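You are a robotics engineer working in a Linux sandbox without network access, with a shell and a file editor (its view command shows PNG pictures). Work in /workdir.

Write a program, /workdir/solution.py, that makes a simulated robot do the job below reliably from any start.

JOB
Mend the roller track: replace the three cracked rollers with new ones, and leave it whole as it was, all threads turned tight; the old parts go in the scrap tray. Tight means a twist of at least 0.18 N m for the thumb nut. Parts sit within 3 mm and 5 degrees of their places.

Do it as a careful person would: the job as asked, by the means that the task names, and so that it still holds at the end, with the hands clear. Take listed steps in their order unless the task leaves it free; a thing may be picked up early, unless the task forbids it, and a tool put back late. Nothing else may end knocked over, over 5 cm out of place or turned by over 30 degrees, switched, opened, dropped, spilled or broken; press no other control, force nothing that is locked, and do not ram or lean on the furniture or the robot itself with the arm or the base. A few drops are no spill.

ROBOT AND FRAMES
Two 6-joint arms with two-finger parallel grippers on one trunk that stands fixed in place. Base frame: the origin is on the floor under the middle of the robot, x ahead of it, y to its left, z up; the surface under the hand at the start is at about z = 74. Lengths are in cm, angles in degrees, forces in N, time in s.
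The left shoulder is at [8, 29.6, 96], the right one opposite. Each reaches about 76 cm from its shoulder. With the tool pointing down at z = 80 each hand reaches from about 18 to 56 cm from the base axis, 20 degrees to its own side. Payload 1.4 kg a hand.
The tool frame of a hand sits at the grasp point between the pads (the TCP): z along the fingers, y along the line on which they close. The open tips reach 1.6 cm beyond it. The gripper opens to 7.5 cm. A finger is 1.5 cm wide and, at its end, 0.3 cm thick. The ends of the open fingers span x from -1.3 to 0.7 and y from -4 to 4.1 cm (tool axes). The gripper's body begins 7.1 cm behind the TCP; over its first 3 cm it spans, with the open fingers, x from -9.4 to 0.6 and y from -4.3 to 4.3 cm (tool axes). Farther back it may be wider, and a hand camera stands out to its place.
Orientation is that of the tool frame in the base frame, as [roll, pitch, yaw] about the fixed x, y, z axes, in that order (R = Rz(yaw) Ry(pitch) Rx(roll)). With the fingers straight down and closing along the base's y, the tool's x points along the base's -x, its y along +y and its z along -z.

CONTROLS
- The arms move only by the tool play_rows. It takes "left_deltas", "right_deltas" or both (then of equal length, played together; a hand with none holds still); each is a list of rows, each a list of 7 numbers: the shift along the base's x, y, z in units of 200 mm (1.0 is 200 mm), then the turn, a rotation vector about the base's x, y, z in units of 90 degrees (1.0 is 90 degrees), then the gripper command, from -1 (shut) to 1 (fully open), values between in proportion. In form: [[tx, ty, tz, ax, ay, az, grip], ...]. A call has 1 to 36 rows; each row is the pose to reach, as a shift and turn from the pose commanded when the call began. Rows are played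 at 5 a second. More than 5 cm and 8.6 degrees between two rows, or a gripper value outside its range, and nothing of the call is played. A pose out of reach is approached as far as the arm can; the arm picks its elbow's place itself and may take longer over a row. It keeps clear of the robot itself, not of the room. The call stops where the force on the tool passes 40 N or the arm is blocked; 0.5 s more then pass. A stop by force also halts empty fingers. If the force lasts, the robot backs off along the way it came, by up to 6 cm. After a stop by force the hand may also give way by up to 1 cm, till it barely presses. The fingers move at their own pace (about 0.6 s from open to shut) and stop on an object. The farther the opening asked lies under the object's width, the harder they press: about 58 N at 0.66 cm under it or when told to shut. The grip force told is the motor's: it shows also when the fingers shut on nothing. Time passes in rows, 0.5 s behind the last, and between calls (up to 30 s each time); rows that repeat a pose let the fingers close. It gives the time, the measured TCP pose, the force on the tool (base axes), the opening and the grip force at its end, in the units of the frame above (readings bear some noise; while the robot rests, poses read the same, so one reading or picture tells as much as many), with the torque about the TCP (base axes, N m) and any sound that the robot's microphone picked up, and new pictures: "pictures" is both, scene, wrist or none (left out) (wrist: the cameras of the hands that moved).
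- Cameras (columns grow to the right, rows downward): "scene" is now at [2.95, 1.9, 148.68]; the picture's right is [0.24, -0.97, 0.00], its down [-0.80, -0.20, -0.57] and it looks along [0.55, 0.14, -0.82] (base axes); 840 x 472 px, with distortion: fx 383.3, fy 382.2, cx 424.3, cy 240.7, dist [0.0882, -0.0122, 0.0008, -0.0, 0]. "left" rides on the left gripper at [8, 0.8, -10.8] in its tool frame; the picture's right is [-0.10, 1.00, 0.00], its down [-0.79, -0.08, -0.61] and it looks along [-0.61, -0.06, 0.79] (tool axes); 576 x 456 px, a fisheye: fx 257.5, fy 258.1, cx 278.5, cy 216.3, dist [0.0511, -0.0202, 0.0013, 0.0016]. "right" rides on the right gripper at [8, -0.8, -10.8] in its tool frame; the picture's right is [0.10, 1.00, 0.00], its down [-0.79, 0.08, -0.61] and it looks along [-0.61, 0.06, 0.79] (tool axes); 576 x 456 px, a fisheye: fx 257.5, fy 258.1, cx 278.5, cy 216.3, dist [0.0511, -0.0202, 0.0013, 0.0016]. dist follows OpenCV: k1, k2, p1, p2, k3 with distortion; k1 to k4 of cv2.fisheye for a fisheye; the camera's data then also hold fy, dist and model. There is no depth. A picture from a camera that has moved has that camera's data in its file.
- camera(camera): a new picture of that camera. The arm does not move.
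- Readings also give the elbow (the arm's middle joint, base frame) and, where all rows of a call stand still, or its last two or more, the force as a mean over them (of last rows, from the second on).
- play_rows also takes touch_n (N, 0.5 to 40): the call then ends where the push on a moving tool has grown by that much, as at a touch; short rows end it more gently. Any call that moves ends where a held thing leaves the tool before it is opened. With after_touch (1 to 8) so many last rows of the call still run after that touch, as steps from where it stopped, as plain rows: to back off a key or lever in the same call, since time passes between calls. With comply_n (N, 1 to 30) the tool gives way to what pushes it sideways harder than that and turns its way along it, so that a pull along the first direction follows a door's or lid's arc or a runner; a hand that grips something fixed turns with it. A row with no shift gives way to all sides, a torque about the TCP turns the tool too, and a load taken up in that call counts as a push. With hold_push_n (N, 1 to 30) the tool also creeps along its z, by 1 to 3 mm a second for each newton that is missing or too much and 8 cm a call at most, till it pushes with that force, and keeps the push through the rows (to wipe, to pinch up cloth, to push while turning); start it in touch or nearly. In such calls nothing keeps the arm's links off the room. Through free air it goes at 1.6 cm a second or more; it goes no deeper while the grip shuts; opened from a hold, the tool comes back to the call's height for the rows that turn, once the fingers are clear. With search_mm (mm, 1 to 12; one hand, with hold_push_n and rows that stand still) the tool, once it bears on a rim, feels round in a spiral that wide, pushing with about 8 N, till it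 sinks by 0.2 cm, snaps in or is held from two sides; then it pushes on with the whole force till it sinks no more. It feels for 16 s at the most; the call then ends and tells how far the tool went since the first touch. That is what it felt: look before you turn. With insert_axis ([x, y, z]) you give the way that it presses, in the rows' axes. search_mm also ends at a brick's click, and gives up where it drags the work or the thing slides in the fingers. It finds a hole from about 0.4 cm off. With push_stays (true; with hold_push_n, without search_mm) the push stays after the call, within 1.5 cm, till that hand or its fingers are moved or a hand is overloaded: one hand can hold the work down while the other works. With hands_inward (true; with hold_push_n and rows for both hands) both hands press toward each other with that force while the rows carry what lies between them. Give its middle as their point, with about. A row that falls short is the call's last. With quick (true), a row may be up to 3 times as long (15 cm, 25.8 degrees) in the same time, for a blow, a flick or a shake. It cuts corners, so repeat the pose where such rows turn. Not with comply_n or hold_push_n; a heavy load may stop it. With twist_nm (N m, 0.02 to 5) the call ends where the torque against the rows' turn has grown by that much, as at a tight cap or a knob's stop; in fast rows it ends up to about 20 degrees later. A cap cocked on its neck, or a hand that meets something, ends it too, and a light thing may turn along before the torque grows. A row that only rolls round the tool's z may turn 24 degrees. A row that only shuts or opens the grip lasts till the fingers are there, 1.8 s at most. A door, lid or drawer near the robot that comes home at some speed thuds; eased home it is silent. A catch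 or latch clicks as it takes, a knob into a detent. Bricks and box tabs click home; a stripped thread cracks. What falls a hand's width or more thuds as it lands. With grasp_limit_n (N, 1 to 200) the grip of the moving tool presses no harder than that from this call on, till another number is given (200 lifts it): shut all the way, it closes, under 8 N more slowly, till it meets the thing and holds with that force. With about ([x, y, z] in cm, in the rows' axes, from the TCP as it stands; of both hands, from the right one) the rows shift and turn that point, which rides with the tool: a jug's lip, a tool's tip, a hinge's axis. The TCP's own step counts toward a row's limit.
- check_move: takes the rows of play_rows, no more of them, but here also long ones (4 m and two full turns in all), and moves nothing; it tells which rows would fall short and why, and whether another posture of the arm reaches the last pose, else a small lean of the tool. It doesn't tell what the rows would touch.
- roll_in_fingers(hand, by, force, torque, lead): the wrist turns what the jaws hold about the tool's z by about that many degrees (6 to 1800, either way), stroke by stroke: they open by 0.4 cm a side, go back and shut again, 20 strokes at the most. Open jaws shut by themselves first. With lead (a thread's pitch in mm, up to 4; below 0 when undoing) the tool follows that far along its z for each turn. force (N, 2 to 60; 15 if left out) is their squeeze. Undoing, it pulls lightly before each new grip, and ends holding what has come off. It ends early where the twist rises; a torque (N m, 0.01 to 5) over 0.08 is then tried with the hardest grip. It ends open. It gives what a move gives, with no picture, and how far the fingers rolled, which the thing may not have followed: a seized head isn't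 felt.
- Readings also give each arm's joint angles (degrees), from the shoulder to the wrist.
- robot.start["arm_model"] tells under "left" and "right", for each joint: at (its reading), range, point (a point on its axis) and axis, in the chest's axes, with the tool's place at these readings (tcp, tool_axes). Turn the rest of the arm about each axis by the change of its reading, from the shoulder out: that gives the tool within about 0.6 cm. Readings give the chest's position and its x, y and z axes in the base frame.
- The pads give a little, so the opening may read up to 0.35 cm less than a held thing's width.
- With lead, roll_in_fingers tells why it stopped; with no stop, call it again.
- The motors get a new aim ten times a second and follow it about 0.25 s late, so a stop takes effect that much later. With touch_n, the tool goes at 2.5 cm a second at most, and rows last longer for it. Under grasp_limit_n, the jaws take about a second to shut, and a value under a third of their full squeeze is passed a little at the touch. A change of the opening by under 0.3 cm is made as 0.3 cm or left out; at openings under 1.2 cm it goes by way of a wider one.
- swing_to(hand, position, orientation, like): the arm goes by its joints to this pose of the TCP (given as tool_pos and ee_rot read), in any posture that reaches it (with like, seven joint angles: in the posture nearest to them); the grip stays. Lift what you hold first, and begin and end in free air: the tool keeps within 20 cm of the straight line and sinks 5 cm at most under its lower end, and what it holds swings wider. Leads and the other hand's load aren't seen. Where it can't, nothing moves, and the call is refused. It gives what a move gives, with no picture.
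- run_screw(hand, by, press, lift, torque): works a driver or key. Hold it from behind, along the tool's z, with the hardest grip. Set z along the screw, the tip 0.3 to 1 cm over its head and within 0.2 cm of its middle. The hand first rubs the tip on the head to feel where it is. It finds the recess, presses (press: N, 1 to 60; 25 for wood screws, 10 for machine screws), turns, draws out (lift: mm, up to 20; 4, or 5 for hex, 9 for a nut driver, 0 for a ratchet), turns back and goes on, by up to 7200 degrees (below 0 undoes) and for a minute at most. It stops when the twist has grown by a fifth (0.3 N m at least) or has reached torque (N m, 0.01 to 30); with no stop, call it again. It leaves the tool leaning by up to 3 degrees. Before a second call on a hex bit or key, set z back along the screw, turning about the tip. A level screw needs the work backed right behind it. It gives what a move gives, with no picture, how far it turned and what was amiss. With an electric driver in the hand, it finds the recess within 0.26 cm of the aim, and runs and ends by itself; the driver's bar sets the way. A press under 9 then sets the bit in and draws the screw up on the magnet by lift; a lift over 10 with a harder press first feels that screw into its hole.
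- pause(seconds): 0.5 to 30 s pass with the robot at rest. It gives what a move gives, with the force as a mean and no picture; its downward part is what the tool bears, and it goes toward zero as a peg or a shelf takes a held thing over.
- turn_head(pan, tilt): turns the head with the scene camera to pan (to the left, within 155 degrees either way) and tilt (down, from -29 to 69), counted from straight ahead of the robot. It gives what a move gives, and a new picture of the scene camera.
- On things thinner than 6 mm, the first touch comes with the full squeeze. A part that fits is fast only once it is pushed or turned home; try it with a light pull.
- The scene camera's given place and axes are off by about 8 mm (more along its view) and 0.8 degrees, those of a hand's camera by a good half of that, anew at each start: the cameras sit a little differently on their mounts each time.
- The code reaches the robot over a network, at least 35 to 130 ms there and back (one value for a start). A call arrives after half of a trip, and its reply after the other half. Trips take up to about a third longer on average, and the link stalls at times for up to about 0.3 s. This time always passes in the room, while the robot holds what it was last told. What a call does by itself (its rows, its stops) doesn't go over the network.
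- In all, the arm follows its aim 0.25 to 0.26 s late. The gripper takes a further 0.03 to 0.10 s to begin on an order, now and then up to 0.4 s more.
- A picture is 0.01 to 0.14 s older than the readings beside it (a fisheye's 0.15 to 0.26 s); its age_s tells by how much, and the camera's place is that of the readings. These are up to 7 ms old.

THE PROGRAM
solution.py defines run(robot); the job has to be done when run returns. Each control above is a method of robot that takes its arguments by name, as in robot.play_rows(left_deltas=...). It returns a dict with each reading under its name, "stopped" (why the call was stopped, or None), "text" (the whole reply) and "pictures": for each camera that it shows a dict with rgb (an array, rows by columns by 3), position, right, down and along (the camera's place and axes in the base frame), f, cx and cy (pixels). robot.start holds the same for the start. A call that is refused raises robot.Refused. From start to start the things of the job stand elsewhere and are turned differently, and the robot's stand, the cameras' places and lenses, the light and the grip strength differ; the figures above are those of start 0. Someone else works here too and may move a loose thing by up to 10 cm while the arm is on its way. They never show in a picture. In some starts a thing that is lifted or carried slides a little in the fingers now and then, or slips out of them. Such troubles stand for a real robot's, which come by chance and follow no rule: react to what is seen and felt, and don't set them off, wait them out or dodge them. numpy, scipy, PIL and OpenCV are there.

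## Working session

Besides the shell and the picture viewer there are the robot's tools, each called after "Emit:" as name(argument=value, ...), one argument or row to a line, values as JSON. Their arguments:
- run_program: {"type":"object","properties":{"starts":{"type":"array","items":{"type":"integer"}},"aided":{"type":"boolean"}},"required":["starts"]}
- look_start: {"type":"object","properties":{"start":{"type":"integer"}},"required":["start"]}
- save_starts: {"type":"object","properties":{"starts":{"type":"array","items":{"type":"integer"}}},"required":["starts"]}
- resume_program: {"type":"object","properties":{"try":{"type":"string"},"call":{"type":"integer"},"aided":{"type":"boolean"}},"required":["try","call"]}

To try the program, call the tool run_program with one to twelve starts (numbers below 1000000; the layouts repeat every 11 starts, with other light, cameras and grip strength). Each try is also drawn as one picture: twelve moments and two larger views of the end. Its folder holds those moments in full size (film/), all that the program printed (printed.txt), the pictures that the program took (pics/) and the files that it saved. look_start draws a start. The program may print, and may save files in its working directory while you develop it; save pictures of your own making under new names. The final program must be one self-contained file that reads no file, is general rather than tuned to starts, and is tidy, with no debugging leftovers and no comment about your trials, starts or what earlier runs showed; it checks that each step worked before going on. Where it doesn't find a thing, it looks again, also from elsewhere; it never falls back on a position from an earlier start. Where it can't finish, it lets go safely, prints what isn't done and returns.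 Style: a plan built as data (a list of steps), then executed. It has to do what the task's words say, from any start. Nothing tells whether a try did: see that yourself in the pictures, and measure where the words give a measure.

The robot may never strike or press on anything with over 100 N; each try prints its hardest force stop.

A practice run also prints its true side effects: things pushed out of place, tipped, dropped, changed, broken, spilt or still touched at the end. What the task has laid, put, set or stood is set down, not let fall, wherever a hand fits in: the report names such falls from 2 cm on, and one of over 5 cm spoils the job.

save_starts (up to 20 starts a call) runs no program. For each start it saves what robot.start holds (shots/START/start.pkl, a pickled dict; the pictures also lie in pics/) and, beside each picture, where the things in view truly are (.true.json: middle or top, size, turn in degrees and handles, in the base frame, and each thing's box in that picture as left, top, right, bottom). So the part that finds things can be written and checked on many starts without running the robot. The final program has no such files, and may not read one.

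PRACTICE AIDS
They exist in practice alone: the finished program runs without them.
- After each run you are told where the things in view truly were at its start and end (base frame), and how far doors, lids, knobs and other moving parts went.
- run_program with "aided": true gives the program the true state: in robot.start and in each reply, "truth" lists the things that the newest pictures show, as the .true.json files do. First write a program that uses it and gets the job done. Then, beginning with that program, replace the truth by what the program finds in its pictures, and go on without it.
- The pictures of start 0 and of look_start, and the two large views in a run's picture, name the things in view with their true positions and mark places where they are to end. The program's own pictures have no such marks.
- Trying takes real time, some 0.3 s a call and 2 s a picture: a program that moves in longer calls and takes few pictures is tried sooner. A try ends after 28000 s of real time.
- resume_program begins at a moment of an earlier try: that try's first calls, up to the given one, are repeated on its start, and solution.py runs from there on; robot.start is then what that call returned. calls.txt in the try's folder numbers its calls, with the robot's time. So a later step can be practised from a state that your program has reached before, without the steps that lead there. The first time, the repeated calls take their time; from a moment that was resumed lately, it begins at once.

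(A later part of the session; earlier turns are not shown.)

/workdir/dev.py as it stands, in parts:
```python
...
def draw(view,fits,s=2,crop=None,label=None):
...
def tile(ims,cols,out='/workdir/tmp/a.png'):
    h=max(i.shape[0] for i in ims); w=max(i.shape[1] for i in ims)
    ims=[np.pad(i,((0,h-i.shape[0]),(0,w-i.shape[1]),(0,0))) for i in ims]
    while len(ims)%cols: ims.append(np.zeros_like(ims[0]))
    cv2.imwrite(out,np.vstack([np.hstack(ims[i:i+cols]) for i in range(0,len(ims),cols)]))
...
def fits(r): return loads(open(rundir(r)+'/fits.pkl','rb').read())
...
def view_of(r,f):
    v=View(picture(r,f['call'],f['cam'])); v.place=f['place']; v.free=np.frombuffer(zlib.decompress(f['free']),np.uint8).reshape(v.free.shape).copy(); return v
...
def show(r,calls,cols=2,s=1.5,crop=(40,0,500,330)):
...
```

```bash
cd /workdir && cat src/e_job.py; cat build.py harness.py dev.py
```

```text
# ---------------------------------------------------------------- the job

ASIDE = hand_pose((27, 45, 99))
CARRY = TABLE + 11.5
STROKE = (-75, 69)
LEVEL = (1.5, 1.5, 0.3, 0.5, 0.5, 4)
WIDE = (25, 20, 15, 10, 6, 4, 3, 2.5, 2)


def in_slot(slot, tip_x=AXLE_REACH, tip_z=AXLE_HEIGHT, tilt=0.0):
    """A roller's pose in the track, by the tip of its far axle and how far its near end is lifted."""
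    return pose((tip_x, slot, tip_z), (0, tilt, 0)) @ pose((-AXLE_REACH, 0, 0))


class Job:
    def __init__(self, robot):
        self.robot, self.arm = robot, Arm(robot, "left")
        self.track, self.bar_on = None, True
        self.rollers = dict.fromkeys(SLOTS, "blue")
        self.nut, self.bar, self.tray = new_nut(), new_bar(), new_tray()
        self.roller = self.held = None
        self.scene_fix = np.eye(4)
        self.scrapped = 0

    # ------------------------------------------------------------ seeing

    def scene(self):
        view = View(self.robot.camera(camera="scene")["pictures"]["scene"])
        view.place = self.scene_fix @ view.place
        return view

    def track_shapes(self):
        return track_shapes(self.rollers, self.bar_on)

    def in_front(self, track=True):
        things = [(self.track_shapes(), self.track)] if track else []
        if self.held:
            things.append((self.held.shapes, self.arm.tool @ self.held.in_hand))
        return things

    def fit_track(self, view, wide=False):
        guess = levelled(self.track, TABLE)
        if not wide:
            return Fit(view, self.track_shapes(), guess, LEVEL, self.in_front(False), begin=self.track)
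        shifts = [(0, 0, 0)] + [sign * d for sign in (-1.8, 1.8) for d in np.eye(3)[:2]]
        return max((Fit(view, self.track_shapes(), guess, (3, 3, 1.5, 5, 5, 8), self.in_front(False), WIDE,
                        begin=guess @ pose(shift)) for shift in shifts), key=lambda fit: fit.count)

    def observe(self):
        """Looks at what the hand holds, and at the track."""
        view = self.arm.look()
        if self.held:
            self.see_held(view)
        fit = self.fit_track(view)
        if fit.share < 0.6:
            fit = self.fit_track(view, wide=True)
        if fit.share < 0.5:
            raise Trouble("the track is not where it was")
        self.track = fit.T
        return view

    def see_held(self, view):
        part, tool = self.held, self.arm.tool
        spread = {"thumb nut": (0.2, 0.2, 0.04, 1, 1, 0.1), "guide bar": (0.05, 0.5, 0.3, 3, 0.5, 1)}.get(
            part.name, (0.5, 0.1, 0.4, 0.1, 4, 1))
        fit = Fit(view, part.shapes, tool @ part.in_hand, spread, gap=0.3)
        if fit.share > 0.5:
            part.in_hand = inv(tool) @ fit.T

    def see(self, part):
        """Looks at a part that lies on the table."""
        view, guess = self.arm.look(), levelled(part.T)
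        spread = (1.5, 1.5, 0.05, 0.1, 0.1, 0.1) if part is self.nut else (1.5, 1.5, 0.7, 0.7, 0.7, 4)
        fit = Fit(view, part.shapes, guess, spread, self.in_front(), gap=0.3)
        if fit.share < 0.75:
            fit = max([fit] + [Fit(view, part.shapes, guess, spread, self.in_front(), WIDE[2:], 0.3, guess @ pose(shift))
                               for shift in [(0, 0, 0)] + [sign * d for sign in (-1, 1) for d in np.eye(3)[:2]]],
                      key=lambda fit: fit.share)
        if fit.share < 0.5:
            raise Trouble(f"the {part.name} is not where it was")
        part.T = fit.T
        return part.T

    def on_track(self, place):
        def locate():
            self.observe()
            return self.track @ place
        return locate

    # ------------------------------------------------------------ moving

    def travel(self, goal):
        """Up, across and down, clear of all that stands on the table."""
        start = self.arm.aim
        far = np.linalg.norm((goal - start)[:2, 3]) > 2 or np.linalg.norm(step_between(start, goal)[3:]) > 15
        ends = [raised(T, max(0, CARRY - T[2, 3])) for T in (start, goal) if far]
        self.arm.settle(*ends, goal)

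    def steer(self, locate, offset, within=0.1, looks=4):
        """Looks and corrects until the tool is at that offset from what is located."""
        for _ in range(looks):
            goal = locate() @ offset()
            miss = step_between(self.arm.tool, goal)
            if np.linalg.norm(miss[:3]) < within and np.linalg.norm(miss[3:]) < 6 * within:
                break
            self.arm.settle(goal, pace=0.5)
        return goal

    def take(self, part, locate, grip=None, force=200):
        grip = part.grip if grip is None else grip
        self.travel(raised(part.T @ grip, 5))
        self.arm.set_jaws(part.width + 1.5)
        self.steer(locate, lambda: raised(grip, 3), 0.2)
        self.steer(locate, lambda: grip, 0.15, 3)
        self.arm.set_jaws(0, force)
        if abs(self.arm.width - part.width + 0.1) > 0.35:
            raise Trouble(f"the {part.name} is not between the fingers")
        part.T = locate()
        part.in_hand, self.held = inv(self.arm.tool) @ part.T, part

    def hand_for(self, T):
        return T @ inv(self.held.in_hand)

    def let_go(self):
        part = self.held
        part.T, self.held = self.arm.tool @ part.in_hand, None
        self.arm.set_jaws(part.width + 1.2)
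        self.arm.move(raised(self.arm.aim, 5), pace=0.6)

    def set_down(self, T):
        self.travel(raised(self.hand_for(T), 1.5))
        self.see_held(self.arm.look())
        self.arm.press(raised(self.hand_for(T), -0.3))
        self.let_go()

    # ------------------------------------------------------------ steps

    def survey(self):
        Arm(self.robot, "right").move(hand_pose((28, -38, 97)))
        self.arm.move(hand_pose((42, 32, 104), 0, 65))
        if not self.arm.find_mount():
            raise Trouble("the fingers are not seen")
        self.arm.move(ASIDE)
        scene = self.scene()
        self.track = levelled(TopView(scene, TABLE + 6).search(TRACK_PATTERN, np.arange(-45, 46, 3))[0], TABLE)
        self.track = self.fit_track(scene, wide=True).T
        colours = TopView(scene, self.track[2, 3] + 5)
        for slot in SLOTS:
            line = apply(self.track, [(x, slot, 5.4) for x in np.arange(-5, 6)])
            blue = scene.sample(scene.tint["blue"], scene.project(line)).mean()
            self.rollers[slot] = "blue" if blue > 0.5 else "pale"
        in_scene = self.fit_track(scene).T
        self.track, sightings = levelled(in_scene, TABLE), []
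        for at, yaw, lean in (((-10, 0, 15), 0, 10), ((-6, 10, 11), 0, 35), ((-6, -10, 11), 0, 35),
                              ((-RAIL, 0, 13), STROKE[1], 0), ((-RAIL, 0, 13), STROKE[0], 0)):
            self.arm.settle(self.track @ hand_pose(at, yaw, lean))
            fit = self.fit_track(self.arm.look(), wide=True)
            if fit.share > 0.6:
                sightings.append((self.arm.tool, fit.T))
                self.track = self.arm.find_skew(sightings[-1:]) if len(sightings) == 1 else self.track
        self.track = self.arm.find_skew(sightings)
        self.scene_fix = self.track @ inv(in_scene)
        top = TopView(self.fixed(scene), TABLE + 2.4)
        self.tray.T = top.search(self.tray.pattern, np.arange(-90, 90, 3))[0]
        self.spares = [T for T in top.search(new_roller("blue").pattern, np.arange(-90, 90, 4))
                       if abs((inv(self.track) @ T)[1, 3]) > 17 and T[0, 3] < 62]

    def fixed(self, scene):
        scene.place = self.scene_fix @ scene.place
        return scene

    def nut_hand(self, rise, yaw):
        return self.track @ raised(NUT_SEAT, rise) @ pose(turn=(0, 0, yaw)) @ self.nut.grip

    def swing(self, rise, begin, end, climb=0.0, step=8.0):
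        count = int(np.ceil(abs(end - begin) / step))
        return [self.nut_hand(rise + climb * t, begin + (end - begin) * t) for t in np.arange(1, count + 1) / count]

    def undo_nut(self):
        arm, (begin, end), rise = self.arm, STROKE, 0.0
        self.nut.T = self.track @ NUT_SEAT
        self.take(self.nut, self.on_track(NUT_SEAT), pose(turn=(0, 0, begin)) @ self.nut.grip, 30)
        self.held = None
        climb = PITCH * (end - begin) / 360
        for stroke in range(24):
            arm.play(self.swing(rise, begin, end, climb))
            rise += climb
            if rise > 0.65:
                low = arm.tool[2, 3]
                arm.move(self.nut_hand(rise + 1.2, end))
                note("pull", rise, arm.tool[2, 3] - low, arm.reading("force"))
                if arm.tool[2, 3] - low > 0.45:
                    arm.move(raised(arm.aim, 2))
                    self.held, self.nut.in_hand = self.nut, inv(self.nut.grip)
                    self.observe()
                    return
                arm.move(self.nut_hand(rise, end))
            arm.set_jaws(4.3)
            path = self.swing(rise, end, begin)
            arm.play(path + arm.shiver(path[-1]))
            if stroke % 4 == 3:
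                self.steer(self.on_track(np.eye(4)), lambda: inv(self.track) @ self.nut_hand(rise, begin), 0.15, 2)
            arm.set_jaws(0, 30)
        raise Trouble("the nut does not come off")

    def park_nut(self):
        self.set_down(self.track @ flat(-15.5, 0, self.nut.height, -90) @ pose(turn=(0, 0, 0)))

    def lift_bar(self):
        self.bar.T = self.track @ BAR_SEAT
        self.take(self.bar, self.on_track(BAR_SEAT))
        self.arm.press(raised(self.arm.aim, 1.3))
        self.arm.move(raised(self.arm.aim, 2.5), pace=0.4)
        self.bar_on = False
        self.observe()

    def park_bar(self):
        self.set_down(self.track @ flat(-21.5, 0, self.bar.height))

    def draw_roller(self, slot):
        arm, self.roller = self.arm, new_roller("pale")
        self.roller.T = self.track @ in_slot(slot)
        self.take(self.roller, self.on_track(in_slot(slot)))
        self.rollers[slot] = None
        self.observe()
        self.where("gripped")
        for args in ((8.85, 4.03, 4), (8.8, 4.05, 8.2), (8.1, 4.15, 8.2), (6.8, 4.3, 8.5)):
            arm.press(self.hand_for(self.track @ in_slot(slot, *args)))
            self.observe()
            self.where(args)
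        if (inv(self.track) @ arm.tool @ self.roller.in_hand @ pose((AXLE_REACH, 0, 0)))[0, 3] > 7.5:
            raise Trouble("the roller does not come out")

    def scrap_roller(self):
        arm = self.arm
        arm.move(self.hand_for(self.track @ pose((-1.5, 0, 7)) @ levelled(inv(self.track) @ arm.tool @ self.roller.in_hand, 4)))
        side = (-3.5, -0.3, 3.1)[self.scrapped]
        spot = lambda: self.tray.T @ pose((-0.5, side, 0), (-12, 0, 0))
        self.travel(raised(self.hand_for(spot() @ pose(turn=(-8, 0, 0))), 6))
        self.see_held(arm.look())
        self.see(self.tray)
        note("tray", twist_of(self.tray.T))
        self.set_down(spot())
        self.scrapped += 1

    def fetch_roller(self):
        self.roller = new_roller("blue")
        self.roller.T = self.spares.pop()
        self.take(self.roller, lambda: self.see(self.roller))
        self.arm.move(raised(self.arm.aim, 3), pace=0.5)

    def held_in_track(self):
        return inv(self.track) @ self.arm.tool @ self.held.in_hand

    def bring(self, place, within=0.1, looks=3):
        """Steers the held part to a place in the track."""
        self.steer(self.on_track(place), lambda: inv(self.held.in_hand), within, looks)

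    def push(self, place, pace=0.2):
        """Presses the held part toward a place in the track, and tells where it got to."""
        self.arm.press(self.hand_for(self.track @ place), pace=pace)
        self.observe()
        return self.held_in_track()

    def seat_roller(self, slot):
        arm = self.arm
        self.travel(self.hand_for(self.track @ in_slot(slot, 6.6, 7.5, 8.3)))
        self.observe()
        for side, lift in ((0, 0.15), (0.15, 0.2), (-0.15, 0.2), (0, -0.1), (0, 0.35), (0.3, 0.1), (-0.3, 0.1)) * 2:
            self.bring(in_slot(slot + side, 7.2, 4.2 + lift, 8.3))
            self.where("before")
            tip = apply(self.push(in_slot(slot + side, 8.6, 4.1 + lift, 8.3)), (AXLE_REACH, 0, 0))
            self.where("pushed")
            if tip[0] > 8.1 and abs(tip[2] - 4.05) < 0.3:
                break
            arm.settle(self.hand_for(self.track @ in_slot(slot, 7.0, 4.2, 8.5)), pace=0.3)
        else:
            raise Trouble("the axle does not find its slot")
        for place in (in_slot(slot, 9.3, 4.0, 8), in_slot(slot, 9.2, 4.0, 4), in_slot(slot, 8.75, 3.75, -0.3)):
            got = self.push(place)
            self.where("down")
        self.let_go()
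        self.rollers[slot] = "blue"

    def seat_bar(self):
        arm = self.arm
        self.take(self.bar, lambda: self.see(self.bar))
        self.travel(self.hand_for(self.track @ raised(BAR_SEAT, 4)))
        self.bring(raised(BAR_SEAT, 3.2), 0.07, 4)
        for rise in (1.9, 1.2, 0.4, -0.4):
            note("bar", twist_of(inv(BAR_SEAT) @ self.held_in_track()), arm.reading("force"))
            self.push(raised(BAR_SEAT, rise))
        note("bar", twist_of(inv(BAR_SEAT) @ self.held_in_track()), arm.reading("force"))
        self.let_go()
        self.bar_on = True

    def fetch_nut(self):
        self.nut.T = levelled(self.nut.T) @ pose(turn=(0, 0, yaw_of(self.track) - 90 - yaw_of(self.nut.T)))
        self.take(self.nut, lambda: self.see(self.nut), force=30)
        self.travel(self.hand_for(self.track @ raised(NUT_SEAT, 3) @ pose(turn=(0, 0, STROKE[1]))))

    def where(self, tag):
        T = inv(self.track) @ self.arm.tool @ self.held.in_hand
        note(tag, "tip", apply(T, (AXLE_REACH, 0, 0)), "turn", turn_of(T)[1:], "F", self.arm.reading("force"),
             "M", self.arm.reading("moment"), "inhand", twist_of(self.held.in_hand @ self.held.grip)[[0, 1, 2]],
             turn_of(self.held.grip @ self.held.in_hand), "W", self.track[:3, 3])


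def make_plan(job):
    plan = [("undo_nut",), ("park_nut",), ("lift_bar",), ("park_bar",)]
    for slot in [slot for slot, colour in job.rollers.items() if colour == "pale"]:
        plan += [("draw_roller", slot), ("scrap_roller",), ("fetch_roller",), ("seat_roller", slot)]
    plan += [("seat_bar",), ("fetch_nut",)]
    return plan
"""build.py [state file|-] [plan] [extra file]"""
import sys,glob,base64,zlib
a=sys.argv[1:]+['-']*3
s=''.join(open(f).read() for f in sorted(glob.glob('src/[a-z]_*.py')))
st=None if a[0]=='-' else base64.b64encode(zlib.compress(open(glob.glob(a[0])[0],'rb').read())).decode()
if st: print(glob.glob(a[0]))
s+=open('harness.py').read()+f'\nSTATE={st!r}\nPLAN={None if a[1]=="-" else a[1]}\n'+('' if a[2]=='-' else open(a[2]).read())
compile(s,'solution.py','exec'); open('solution.py','w').write(s)

# ---- development harness
import pickle,io,base64,zlib,traceback,time as _time
np.set_printoptions(precision=2,suppress=True,linewidth=200)
class Proxy:
    def __init__(s,r,n=0): s._r=r; s.n=n; s.start=r.start; s.Refused=r.Refused; s.t=r.start.get('time',0); s.truth=r.start.get('truth')
    def __getattr__(s,k):
        f=getattr(s._r,k)
        def g(**kw):
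            r=f(**kw); s.n+=1; s.t=r.get('time',s.t)
            if r.get('truth'): s.truth=r['truth']
            for c,p in r['pictures'].items(): p['call']=s.n; p['cam']=c
            ex=[l for l in r['text'].split('\n') if l and not l.startswith(('time','left_','right_','chest','head','left joints','right joints'))]
            if k!='camera' and (r['stopped'] or ex): note('  !!',r['stopped'],ex)
            CALLS.append((s.n,k,{a:b for a,b in r.items() if a.startswith('left_') or a=='time'}))
            return r
        return g
FITS=[];CALLS=[];P=None
def note(*a): print(f'[{P.n} {P.t:.0f}s]',*[np.round(x,2) if isinstance(x,(float,np.ndarray)) else x for x in a])
def _dumps(o):
    class K(pickle.Pickler):
        def persistent_id(s,x):
            if isinstance(x,Proxy): return 'ROBOT'
            if isinstance(x,type) and globals().get(x.__name__) is x and x.__name__ in ('Job','Arm','Part','Box','Cylinder','Line','Roller','Bar','Nut','Tray','Track'): return x.__name__
    b=io.BytesIO(); K(b,2).dump(o); return b.getvalue()
def _loads(b):
    class U(pickle.Unpickler):
        def persistent_load(s,x): return P if x=='ROBOT' else globals()[x]
    return U(io.BytesIO(b)).load()
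_Fit=Fit
class Fit(_Fit):
    def __init__(s,view,shapes,*a,**kw):
        _Fit.__init__(s,view,shapes,*a,**kw)
        FITS.append(dict(call=view.lens.get('call'),cam=view.lens.get('cam'),place=view.place.copy(),free=zlib.compress(view.free.tobytes(),1),shapes=shapes,a=a,kw=kw,T=s.T,share=s.share,count=s.count))
def true_of(job,name):
    for t in P.truth or []:
        if 'centre' in t and name in t['name']: note('   true',t['name'],t['centre'],t['yaw'],t['tilt'])
def snapshot(job,plan,k):
    job.arm.reply={a:b for a,b in job.arm.reply.items() if a not in('pictures','truth')}
    open(f'state_{k}_{P.n}.pkl','wb').write(_dumps((job,plan,k,P.n)))
def run(robot):
    global P
    P=Proxy(robot)
    try:
        if STATE:
            job,plan,k0,P.n=_loads(zlib.decompress(base64.b64decode(STATE)))
            for name,make in (('nut',new_nut),('bar',new_bar),('tray',new_tray),('roller',lambda:new_roller('blue' if 'new' in job.roller.name else 'pale'))):
                p=getattr(job,name)
                if p: q=make(); q.T,q.in_hand=p.T,p.in_hand; p.__dict__=q.__dict__
        else:
            job=Job(P); job.survey(); plan=make_plan(job); k0=0
            note('skew',twist_of(job.arm.skew),'mount',job.arm.mount[:3,3],'track',twist_of(job.track),job.rollers.values())
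        if PLAN: plan=plan[:k0]+PLAN
        for k in range(k0,len(plan)):
            snapshot(job,plan,k); note('STEP',k,plan[k])
            f=getattr(job,plan[k][0],None)
            f(*plan[k][1:]) if f else globals()[plan[k][0]](job,*plan[k][1:])
        snapshot(job,plan,len(plan)); note('END',len(plan))
    except Exception: traceback.print_exc(file=__import__('sys').stdout)
    finally: open('fits.pkl','wb').write(_dumps((FITS,CALLS)))
import glob,pickle,sys,json,os
for _f in sorted(glob.glob('/workdir/src/[a-z]_*.py')): exec(open(_f).read())
np.set_printoptions(precision=2,suppress=True,linewidth=170)
def toolpose(r,h='left'):
    T=np.eye(4); T[:3,:3]=Rotation.from_euler('xyz',r[h+'_ee_rot'],degrees=True).as_matrix(); T[:3,3]=r[h+'_tool_pos']; return T
def draw(view,fits,s=2,crop=None,label=None):
    im=(255*np.clip(view.lens['rgb']/max(90,np.percentile(view.lens['rgb'],99.5)),0,1)**.7).astype(np.uint8)[:,:,::-1]
    im=cv2.resize(np.ascontiguousarray(im),None,fx=s,fy=s,interpolation=cv2.INTER_CUBIC)
    for c in cv2.findContours(cv2.resize(view.free,None,fx=s,fy=s,interpolation=0),cv2.RETR_LIST,cv2.CHAIN_APPROX_NONE)[0]: im[c[:,0,1],c[:,0,0]]=(160,160,0)
    for f in fits:
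        if not hasattr(f,'last'): continue
        uv,n,miss,clear,col,P=f.last; uv=view.project(apply(f.T,P))
        for p,m,c in zip(uv,miss,clear):
            cv2.circle(im,tuple(np.round(((p+.5)*s-.5)*4).astype(int)),4,(0,255,0) if abs(m)<1.2 and c>.15 else (0,0,255) if c>.15 else (255,0,255),-1,cv2.LINE_AA,2)
    if crop: x,y,w,h=crop; im=np.ascontiguousarray(im[int(y*s):int((y+h)*s),int(x*s):int((x+w)*s)])
    if label: cv2.putText(im,label,(4,16),0,.55,(0,0,0),3); cv2.putText(im,label,(4,16),0,.55,(0,255,255),1)
    return im
def tile(ims,cols,out='/workdir/tmp/a.png'):
    h=max(i.shape[0] for i in ims); w=max(i.shape[1] for i in ims)
    ims=[np.pad(i,((0,h-i.shape[0]),(0,w-i.shape[1]),(0,0))) for i in ims]
    while len(ims)%cols: ims.append(np.zeros_like(ims[0]))
    cv2.imwrite(out,np.vstack([np.hstack(ims[i:i+cols]) for i in range(0,len(ims),cols)]))
def truth(st):
    return [t for c in ('scene','left','right') for t in json.load(open(f'/workdir/shots/{st}/pics/000_{c}.true.json'))['things']]
import io,zlib
def loads(b):
    class U(pickle.Unpickler):
        def persistent_load(s,x): return None if x=='ROBOT' else globals()[x]
    return U(io.BytesIO(b)).load()
def rundir(r): return glob.glob(f'/workdir/runs/{r}*')[0]
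def fits(r): return loads(open(rundir(r)+'/fits.pkl','rb').read())
def picture(r,call,cam='left'):
    cams=[int(l.split()[0]) for l in open(rundir(r)+'/calls.txt') if l.split()[-1] in('camera','turn_head')]
    files=sorted((f for f in glob.glob(rundir(r)+'/pics/*.png') if int(os.path.basename(f).split('_')[0])>0),key=lambda f:int(os.path.basename(f).split('_')[0]))
    p=files[cams.index(call)-len(cams)][:-4]
    j=json.load(open(p+'.json')); j['rgb']=cv2.imread(p+'.png')[:,:,::-1].copy(); return j
def view_of(r,f):
    v=View(picture(r,f['call'],f['cam'])); v.place=f['place']; v.free=np.frombuffer(zlib.decompress(f['free']),np.uint8).reshape(v.free.shape).copy(); return v
def redo(r,f,v=None): return Fit(v or view_of(r,f),f['shapes'],*f['a'],**f['kw'])
def show(r,calls,cols=2,s=1.5,crop=(40,0,500,330)):
    F,_=fits(r); ims=[]; calls=[min({f['call'] for f in F},key=lambda x:abs(x-c)) for c in calls]
    for c in calls:
        fs=[f for f in F if f['call']==c]; best={}
        for f in fs:
            k=len(f['shapes'])
            if k not in best or f['count']>best[k]['count']: best[k]=f
        v=view_of(r,fs[0]); ims.append(draw(v,[redo(r,f,v) for f in best.values()],s,crop,f"{c} "+' '.join(f"{f['share']:.2f}/{f['count']}" for f in best.values())))
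    tile(ims,cols)
```

```bash
cd /workdir && cat runs/015_start5/printed.txt | cut -c1-230; ls runs/015_start5 runs/015_start5/film
```

```text
[205 435s] STEP 9 ('scrap_roller',)
[209 442s] tray [ 53.21 -13.77  76.66   0.48  -0.02   0.7 ]
[214 451s] STEP 10 ('fetch_roller',)
[230 476s] STEP 11 ('seat_roller', 2.6)
[238 490s] before tip [7.19 2.58 4.11] turn [8.48 0.04] F [-0.4  0.6 -0.3] M [-0.02  0.04  0.03] inhand [-0.11 -0.02  0.04] [-0.06 -0.46  0.55] W [54.6  13.21 74.1 ]
[240 494s] pushed tip [7.93 2.53 3.71] turn [ 9.45 -0.32] F [-1.   0.3 -1. ] M [0.   0.04 0.02] inhand [-0.12 -0.02  0.06] [-0.06 -0.49  0.59] W [54.66 13.25 74.11]
[244 500s] before tip [7.17 2.8  4.38] turn [8.33 0.03] F [-1.   0.1 -1.1] M [0.   0.01 0.  ] inhand [-0.1  -0.01  0.02] [-0.06 -0.39  0.49] W [54.59 13.17 74.13]
[246 503s] pushed tip [7.91 2.61 3.78] turn [ 9.49 -0.46] F [ 0.2  0.3 -1.6] M [0.   0.02 0.04] inhand [-0.1  -0.02  0.02] [-0.06 -0.4   0.51] W [54.65 13.24 74.12]
[250 509s] before tip [7.14 2.42 4.35] turn [ 8.64 -0.15] F [ 0.6 -1.  -0.5] M [-0.06  0.03 -0.04] inhand [-0.09 -0.01  0.  ] [-0.06 -0.36  0.41] W [54.62 13.17 74.13]
[252 512s] pushed tip [7.85 2.3  3.76] turn [ 9.55 -0.27] F [-1.7 -0.7 -0.7] M [-0.01  0.06  0.03] inhand [-0.1  -0.02  0.03] [-0.06 -0.4   0.44] W [54.69 13.27 74.12]
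[256 518s] before tip [7.22 2.72 4.13] turn [8.34 0.3 ] F [-0.1  0.  -1. ] M [ 0.01  0.06 -0.04] inhand [-0.1  -0.01  0.02] [-0.06 -0.38  0.38] W [54.59 13.13 74.1 ]
[258 522s] pushed tip [7.86 2.41 3.39] turn [ 9.73 -0.5 ] F [-0.5 -0.2 -0.1] M [ 0.01  0.11 -0.03] inhand [-0.1  -0.02  0.04] [-0.06 -0.42  0.47] W [54.66 13.26 74.13]
[262 528s] before tip [7.2  2.67 4.47] turn [8.36 0.06] F [-1.  -0.1 -0.8] M [-0.03  0.   -0.03] inhand [-0.1  -0.01  0.01] [-0.06 -0.33  0.34] W [54.62 13.25 74.08]
[264 531s] pushed tip [8.27 2.62 4.14] turn [ 8.96 -0.09] F [ 0.   0.1 -1.2] M [-0.03  0.09  0.01] inhand [-0.09 -0.01 -0.01] [-0.06 -0.3   0.34] W [54.63 13.13 74.11]
[266 534s] down tip [9.03 2.56 3.98] turn [ 8.27 -0.29] F [-0.6  0.2 -0.3] M [ 0.03 -0.01  0.02] inhand [-0.09 -0.01 -0.01] [-0.06 -0.28  0.34] W [54.66 13.2  74.12]
[268 537s] down tip [9.17 2.54 4.01] turn [ 3.89 -0.11] F [-1.1  0.7 -1. ] M [0.01 0.02 0.01] inhand [-0.08 -0.01 -0.02] [-0.06 -0.26  0.29] W [54.6  13.3  74.12]
[270 541s] down tip [9.21 2.56 4.22] turn [-0.86 -0.16] F [ 0.  -0.9  0.1] M [-0.01  0.13  0.01] inhand [-0.08 -0.01 -0.02] [-0.06 -0.26  0.29] W [54.46 13.11 74.08]
[272 544s] STEP 12 ('draw_roller', -13.0)
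[283 557s] gripped tip [  9.02 -13.05   3.97] turn [ 0.18 -0.21] F [1.3 0.2 0. ] M [ 0.01 -0.05 -0.02] inhand [-0.02  0.    0.05] [ 0.04  0.34 -0.26] W [54.67 13.11 74.26]
[285 560s] (8.85, 4.03, 4) tip [  8.94 -12.91   3.97] turn [ 3.88 -0.01] F [-0.7  0.5 -0.8] M [-0.05 -0.01  0.03] inhand [-0.05 -0.    0.09] [ 0.04  0.26 -0.28] W [54.71 13.11 74.25]
[287 563s] (8.8, 4.05, 8.2) tip [  8.71 -12.94   3.97] turn [8.09 0.03] F [ 0.6 -1.  -0.6] M [ 0.02 -0.05  0.  ] inhand [-0.04  0.    0.08] [ 0.04  0.22 -0.27] W [54.75 13.23 74.27]
[289 566s] (8.1, 4.15, 8.2) tip [  8.22 -12.91   3.97] turn [8.07 0.19] F [ 0.8 -1.  -0.8] M [-0.01 -0.02  0.  ] inhand [-0.04  0.    0.09] [ 0.04  0.2  -0.26] W [54.69 13.12 74.27]
[291 569s] (6.8, 4.3, 8.5) tip [  6.5  -12.78   3.85] turn [9.25 0.13] F [-0.2  0.5 -0.2] M [ 0.05  0.05 -0.01] inhand [-0.04  0.    0.09] [ 0.04  0.2  -0.27] W [54.71 13.12 74.27]
[291 569s] STEP 13 ('scrap_roller',)
[295 574s] tray [ 53.04 -13.58  76.55  -0.44  -0.31   1.36]
[300 584s] STEP 14 ('fetch_roller',)
[313 604s] STEP 15 ('seat_roller', -13.0)
[321 620s] before tip [  7.12 -12.96   4.21] turn [ 8.35 -0.  ] F [ 0.  -0.6 -1.2] M [0.   0.05 0.04] inhand [ 0.01 -0.01 -0.12] [ 0.1  -0.28 -0.02] W [54.75 13.17 74.33]
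[323 623s] pushed tip [  7.74 -13.27   3.67] turn [ 9.71 -0.78] F [-2.4  1.1 -0.6] M [0.   0.05 0.  ] inhand [ 0.01 -0.01 -0.12] [ 0.1  -0.27 -0.01] W [54.79 13.29 74.29]
[329 632s] before tip [  7.16 -12.82   4.43] turn [8.29 0.15] F [ 0.8  0.3 -1. ] M [ 0.02  0.08 -0.01] inhand [ 0.01 -0.01 -0.12] [ 0.1  -0.23 -0.02] W [54.73 13.11 74.31]
[331 635s] pushed tip [  8.26 -13.     4.15] turn [ 8.9  -0.27] F [-1.   0.6 -1.5] M [-0.01  0.07 -0.04] inhand [ 0.01 -0.01 -0.12] [ 0.1  -0.23 -0.03] W [54.77 13.19 74.26]
[333 638s] down tip [  8.96 -13.07   3.99] turn [ 8.31 -0.27] F [-1.1  0.  -1.2] M [ 0.02 -0.07 -0.02] inhand [ 0.01 -0.01 -0.12] [ 0.1  -0.24 -0.04] W [54.8  13.26 74.29]
[335 641s] down tip [  9.07 -13.07   4.  ] turn [ 4.23 -0.4 ] F [0.3 0.  0.1] M [-0.01 -0.07  0.05] inhand [ 0.   -0.01 -0.11] [ 0.1  -0.25 -0.04] W [54.75 13.22 74.28]
[337 645s] down tip [  9.21 -12.92   4.22] turn [-0.82  0.32] F [ 0.3  0.4 -1. ] M [-0.01  0.03  0.01] inhand [ 0.   -0.01 -0.11] [ 0.1  -0.25 -0.04] W [54.63 13.07 74.28]
[339 648s] STEP 16 ('seat_bar',)
[350 665s]   !! stopped in row 5 (left hand): the held thing left the tool; the commanded pose is now the measured one ['stopped in row 5 (left hand): the held thing left the tool; the commanded pose is now the measured one']
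Traceback (most recent call last):
  File "solution.py", line 987, in run
    f(*plan[k][1:]) if f else globals()[plan[k][0]](job,*plan[k][1:])
    ~^^^^^^^^^^^^^^
  File "solution.py", line 904, in seat_bar
    self.travel(self.hand_for(self.track @ raised(BAR_SEAT, 4)))
    ~~~~~~~~~~~^^^^^^^^^^^^^^^^^^^^^^^^^^^^^^^^^^^^^^^^^^^^^^^^^
  File "solution.py", line 713, in travel
    self.arm.settle(*ends, goal)
    ~~~~~~~~~~~~~~~^^^^^^^^^^^^^
  File "solution.py", line 480, in settle
    self.press(*goals, pace=pace)
    ~~~~~~~~~~^^^^^^^^^^^^^^^^^^^
  File "solution.py", line 476, in press
    self.play(self.line(*goals, pace=pace) + self.shiver(goals[-1], size))
    ~~~~~~~~~^^^^^^^^^^^^^^^^^^^^^^^^^^^^^^^^^^^^^^^^^^^^^^^^^^^^^^^^^^^^^
  File "solution.py", line 454, in play
    raise Trouble(f"the arm stopped ({self.reply['stopped'] or 'out of reach'})")
<run_path>.Trouble: the arm stopped (stopped in row 5 (left hand): the held thing left the tool; the commanded pose is now the measured one)
runs/015_start5:
calls.txt
film
film.png
fits.pkl
pics
printed.txt
solution.py
state_10_214.pkl
state_11_230.pkl
state_12_272.pkl
state_13_291.pkl
state_14_300.pkl
state_15_313.pkl
state_16_339.pkl
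state_9_205.pkl

runs/015_start5/film:
00_376s.png
01_397s.png
02_418s.png
03_442s.png
04_467s.png
05_494s.png
06_522s.png
07_549s.png
08_581s.png
09_614s.png
10_648s.png
11_665s.png
```

View /workdir/runs/015_start5/film.png

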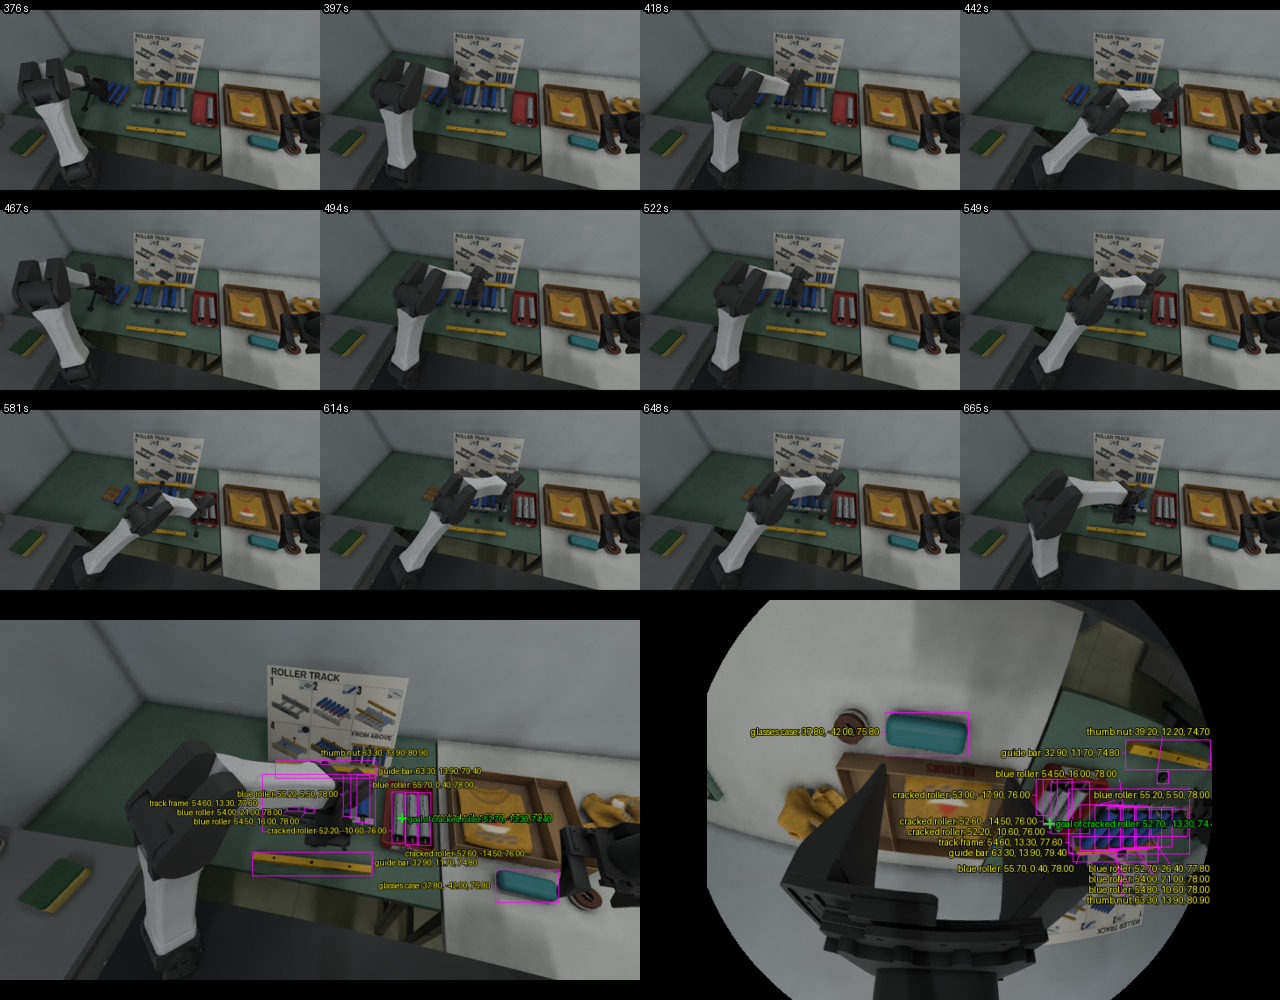

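```bash
cd /workdir && python -c "
from dev import *
F,C=fits('015')
print(sorted({f['call'] for f in F}))
show('015',[232,238,240,264,270,275],cols=2,s=1.3,crop=(20,0,540,330))
"; cat runs/014_start5/printed.txt | tail -32 | cut -c1-200
```

```text
[208, 209, 211, 218, 220, 222, 223, 225, 227, 229, 232, 233, 235, 237, 240, 242, 244, 246, 248, 250, 252, 254, 256, 258, 260, 262, 264, 266, 268, 270, 275, 277, 278, 280, 282, 283, 285, 287, 289, 291, 294, 295, 297, 303, 305, 306, 308, 310, 312, 315, 316, 318, 320, 323, 325, 327, 329, 331, 333, 335, 337, 342, 344, 345, 347, 349]
[201 429s] (8.8, 4.05, 8.2) tip [8.81 2.67 3.94] turn [8.27 0.1 ] F [-0.1  0.1 -0.5] M [ 0.01 -0.05  0.  ] inhand [-0.31  0.    0.2 ] [-0.25 -0.17 -0.24] W [54.57 13.25 74.14]
[203 432s] (8.1, 4.15, 8.2) tip [7.71 2.76 3.64] turn [ 9.03 -0.13] F [-0.7 -0.1 -2.1] M [-0.01  0.02  0.01] inhand [-0.31  0.    0.2 ] [-0.25 -0.18 -0.24] W [54.57 13.26 74.11]
[205 435s] (6.8, 4.3, 8.5) tip [6.48 2.7  3.81] turn [ 9.35 -0.09] F [ 0.3 -0.4 -0.9] M [-0.01  0.06 -0.01] inhand [-0.31  0.    0.21] [-0.25 -0.18 -0.27] W [54.54 13.24 74.11]
[205 435s] STEP 9 ('scrap_roller',)
[209 442s] tray [ 53.25 -13.74  76.61   0.38  -0.04   0.67]
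[214 451s] STEP 10 ('fetch_roller',)
[228 473s] STEP 11 ('seat_roller', 2.6)
[236 489s] before tip [8.8  2.03 6.58] turn [ 5.06 -0.27] F [-1.2 -0.1 14.2] M [ 0.18 -0.03  0.01] inhand [ 0.1  -0.03 -0.06] [  0.04 -10.57   0.01] W [54.47 13.34 73.96]
[238 492s] pushed tip [8.89 2.04 7.64] turn [ 0.53 -0.15] F [-2.   0.5 20.3] M [0.12 0.11 0.01] inhand [ 0.25 -0.03 -0.12] [  0.04 -17.62   0.01] W [54.42 13.43 73.83]
[245 504s]   !! stopped in row 3 (left hand): the arm was blocked (hand on something outside); the commanded pose is now the measured one ['stops so far: 1', 'stopped in row 3 (left hand): the arm was
Traceback (most recent call last):
  File "solution.py", line 985, in run
    f(*plan[k][1:]) if f else globals()[plan[k][0]](job,*plan[k][1:])
    ~^^^^^^^^^^^^^^
  File "solution.py", line 884, in seat_roller
    self.bring(in_slot(slot + side, 7.2, 4.2 + lift, 8.3))
    ~~~~~~~~~~^^^^^^^^^^^^^^^^^^^^^^^^^^^^^^^^^^^^^^^^^^^^
  File "solution.py", line 871, in bring
    self.steer(self.on_track(place), lambda: inv(self.held.in_hand), within, looks)
    ~~~~~~~~~~^^^^^^^^^^^^^^^^^^^^^^^^^^^^^^^^^^^^^^^^^^^^^^^^^^^^^^^^^^^^^^^^^^^^^
  File "solution.py", line 720, in steer
    self.arm.settle(goal, pace=0.5)
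    ~~~~~~~~~~~~~~~^^^^^^^^^^^^^^^^
  File "solution.py", line 480, in settle
    self.press(*goals, pace=pace)
    ~~~~~~~~~~^^^^^^^^^^^^^^^^^^^
  File "solution.py", line 476, in press
    self.play(self.line(*goals, pace=pace) + self.shiver(goals[-1], size))
    ~~~~~~~~~^^^^^^^^^^^^^^^^^^^^^^^^^^^^^^^^^^^^^^^^^^^^^^^^^^^^^^^^^^^^^
  File "solution.py", line 454, in play
    raise Trouble(f"the arm stopped ({self.reply['stopped'] or 'out of reach'})")
<run_path>.Trouble: the arm stopped (stopped in row 3 (left hand): the arm was blocked (hand on something outside); the commanded pose is now the measured one)
```

View /workdir/tmp/a.png

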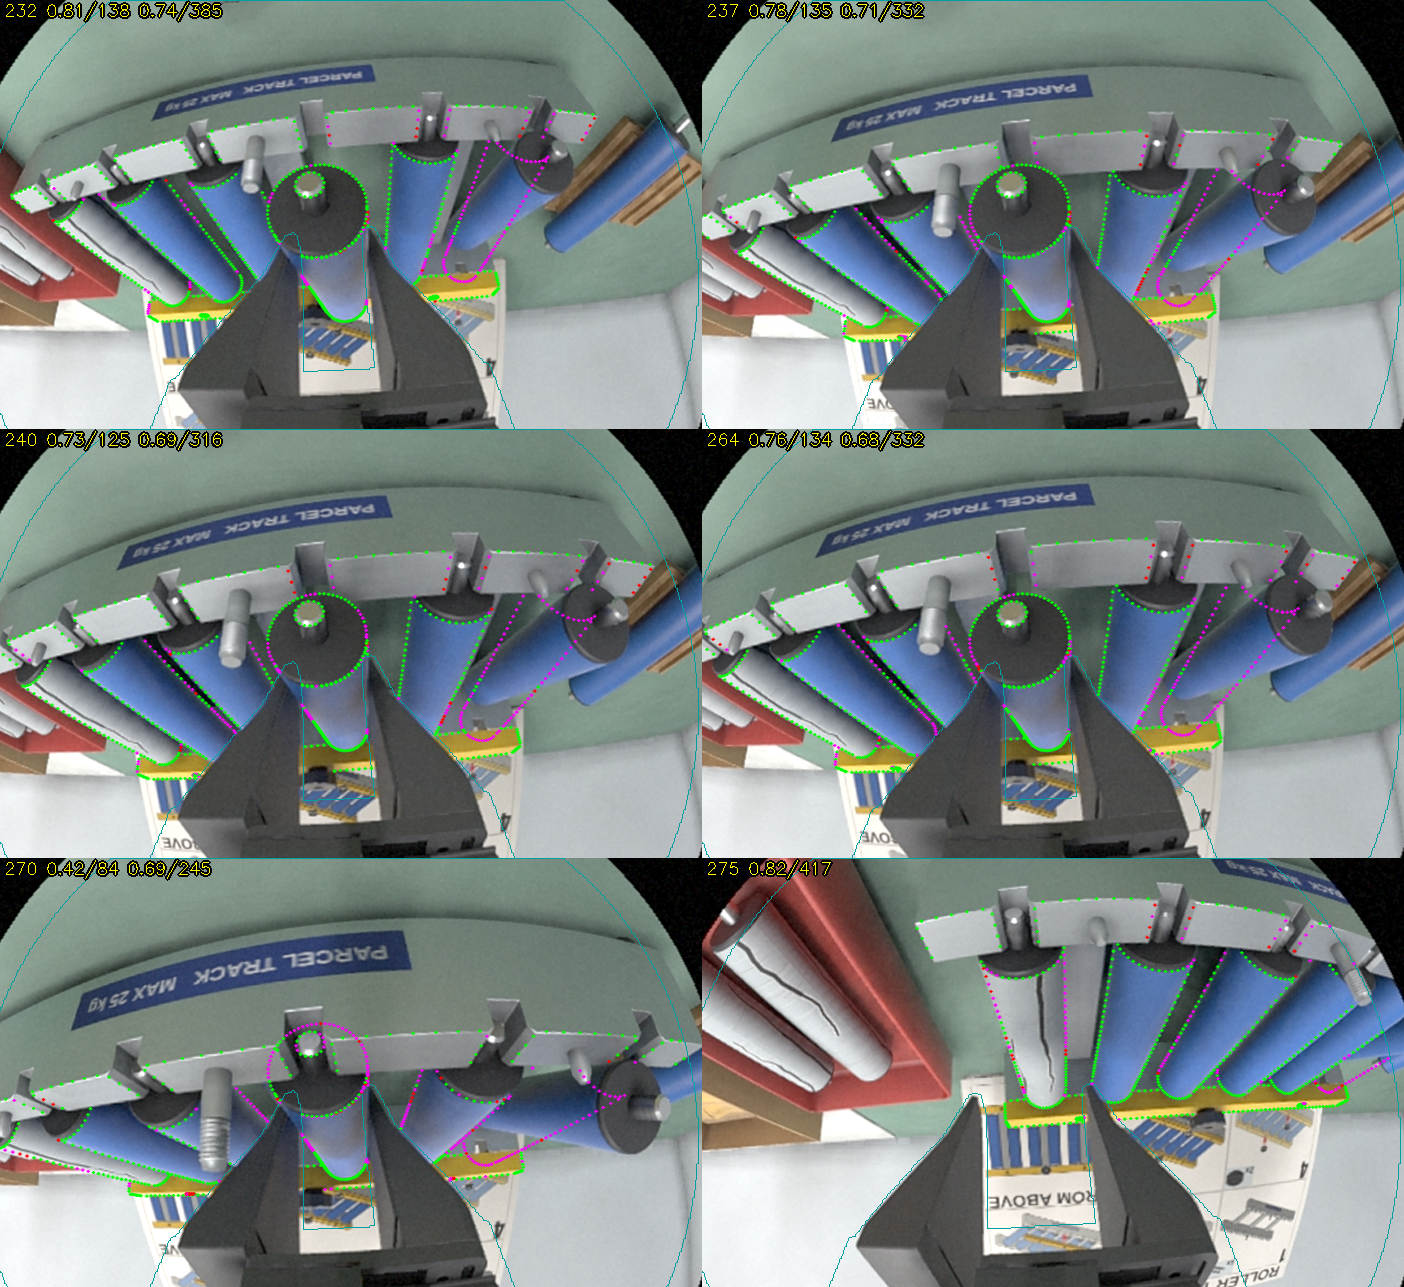

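```bash
cd /workdir && python -c "
from dev import *
ims=[]
for r,c in (('014',184),('014',190),('014',205),('015',208),('015',218),('015',229)):
    F,_=fits(r); c=min({f['call'] for f in F},key=lambda x:abs(x-c))
    f=[f for f in F if f['call']==c][0]; v=view_of(r,f); ims.append(draw(v,[],1.0,None,f'{r} {c}'))
tile(ims,3)
"; cat runs/014_start5/printed.txt | head -22 | cut -c1-200;  cat runs/015_start5/calls.txt | sed -n 200,234p | tr '\n' ';'
```

```text
[166 377s] STEP 7 ('seat_roller', 13.0)
[174 391s] before tip [ 7.14 12.95  4.29] turn [ 8.47 -0.14] F [ 0.6  0.1 -1. ] M [-0.05  0.01 -0.02] inhand [ 0.02  0.   -0.08] [0.11 0.43 0.28] W [54.55 13.29 74.  ]
[176 394s] pushed tip [ 8.46 13.12  4.12] turn [8.62 0.18] F [-0.3 -0.3 -1.1] M [0.   0.06 0.01] inhand [ 0.02 -0.   -0.08] [0.11 0.4  0.28] W [54.59 13.2  73.99]
[178 397s] down tip [ 9.02 13.    3.99] turn [ 8.36 -0.16] F [-2.6 -0.7  0. ] M [ 0.01 -0.1  -0.03] inhand [ 0.01 -0.   -0.06] [0.11 0.25 0.26] W [54.64 13.24 73.95]
[180 401s] down tip [ 9.18 12.93  3.98] turn [ 4.08 -0.06] F [-2.1 -0.7  0.5] M [-0.01 -0.06  0.  ] inhand [ 0.02 -0.   -0.07] [0.11 0.26 0.25] W [54.55 13.33 74.  ]
[182 404s] down tip [ 9.18 13.    4.15] turn [-0.65 -0.18] F [-0.4  0.4 -1.2] M [-0.01  0.06 -0.01] inhand [ 0.02 -0.   -0.07] [0.11 0.26 0.25] W [54.5  13.24 73.95]
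[184 407s] STEP 8 ('draw_roller', 2.6)
[197 422s] gripped tip [9.14 2.49 3.97] turn [ 0.07 -0.32] F [-0.8  0.7  0.6] M [-0.03 -0.01  0.01] inhand [-0.31 -0.    0.2 ] [-0.25 -0.14 -0.16] W [54.51 13.26 74.07]
[199 426s] (8.85, 4.03, 4) tip [8.99 2.59 3.95] turn [3.87 0.04] F [ 0.6 -0.7 -0.7] M [ 0.01 -0.06  0.  ] inhand [-0.32 -0.    0.21] [-0.25 -0.16 -0.22] W [54.53 13.28 74.11]
[201 429s] (8.8, 4.05, 8.2) tip [8.81 2.67 3.94] turn [8.27 0.1 ] F [-0.1  0.1 -0.5] M [ 0.01 -0.05  0.  ] inhand [-0.31  0.    0.2 ] [-0.25 -0.17 -0.24] W [54.57 13.25 74.14]
[203 432s] (8.1, 4.15, 8.2) tip [7.71 2.76 3.64] turn [ 9.03 -0.13] F [-0.7 -0.1 -2.1] M [-0.01  0.02  0.01] inhand [-0.31  0.    0.2 ] [-0.25 -0.18 -0.24] W [54.57 13.26 74.11]
[205 435s] (6.8, 4.3, 8.5) tip [6.48 2.7  3.81] turn [ 9.35 -0.09] F [ 0.3 -0.4 -0.9] M [-0.01  0.06 -0.01] inhand [-0.31  0.    0.21] [-0.25 -0.18 -0.27] W [54.54 13.24 74.11]
[205 435s] STEP 9 ('scrap_roller',)
[209 442s] tray [ 53.25 -13.74  76.61   0.38  -0.04   0.67]
[214 451s] STEP 10 ('fetch_roller',)
[228 473s] STEP 11 ('seat_roller', 2.6)
[236 489s] before tip [8.8  2.03 6.58] turn [ 5.06 -0.27] F [-1.2 -0.1 14.2] M [ 0.18 -0.03  0.01] inhand [ 0.1  -0.03 -0.06] [  0.04 -10.57   0.01] W [54.47 13.34 73.96]
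[238 492s] pushed tip [8.89 2.04 7.64] turn [ 0.53 -0.15] F [-2.   0.5 20.3] M [0.12 0.11 0.01] inhand [ 0.25 -0.03 -0.12] [  0.04 -17.62   0.01] W [54.42 13.43 73.83]
[245 504s]   !! stopped in row 3 (left hand): the arm was blocked (hand on something outside); the commanded pose is now the measured one ['stops so far: 1', 'stopped in row 3 (left hand): the arm was
Traceback (most recent call last):
  File "solution.py", line 985, in run
    f(*plan[k][1:]) if f else globals()[plan[k][0]](job,*plan[k][1:])
200 429.2 s play_rows;201 429.3 s camera;202 432.0 s play_rows;203 432.1 s camera;204 435.0 s play_rows;205 435.1 s camera;206 436.4 s play_rows;207 441.8 s play_rows;208 441.9 s camera;209 442.1 s camera;210 445.1 s play_rows;211 445.2 s camera;212 448.2 s play_rows;213 449.5 s play_rows;214 450.9 s play_rows;215 458.7 s play_rows;216 459.7 s play_rows;217 460.7 s play_rows;218 460.9 s camera;219 463.9 s play_rows;220 464.0 s camera;221 466.7 s play_rows;222 466.8 s camera;223 467.0 s camera;224 470.1 s play_rows;225 470.2 s camera;226 472.9 s play_rows;227 473.1 s camera;228 474.3 s play_rows;229 474.4 s camera;230 475.8 s play_rows;231 481.4 s play_rows;232 481.6 s camera;233 481.8 s camera;234 484.9 s play_rows;
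```

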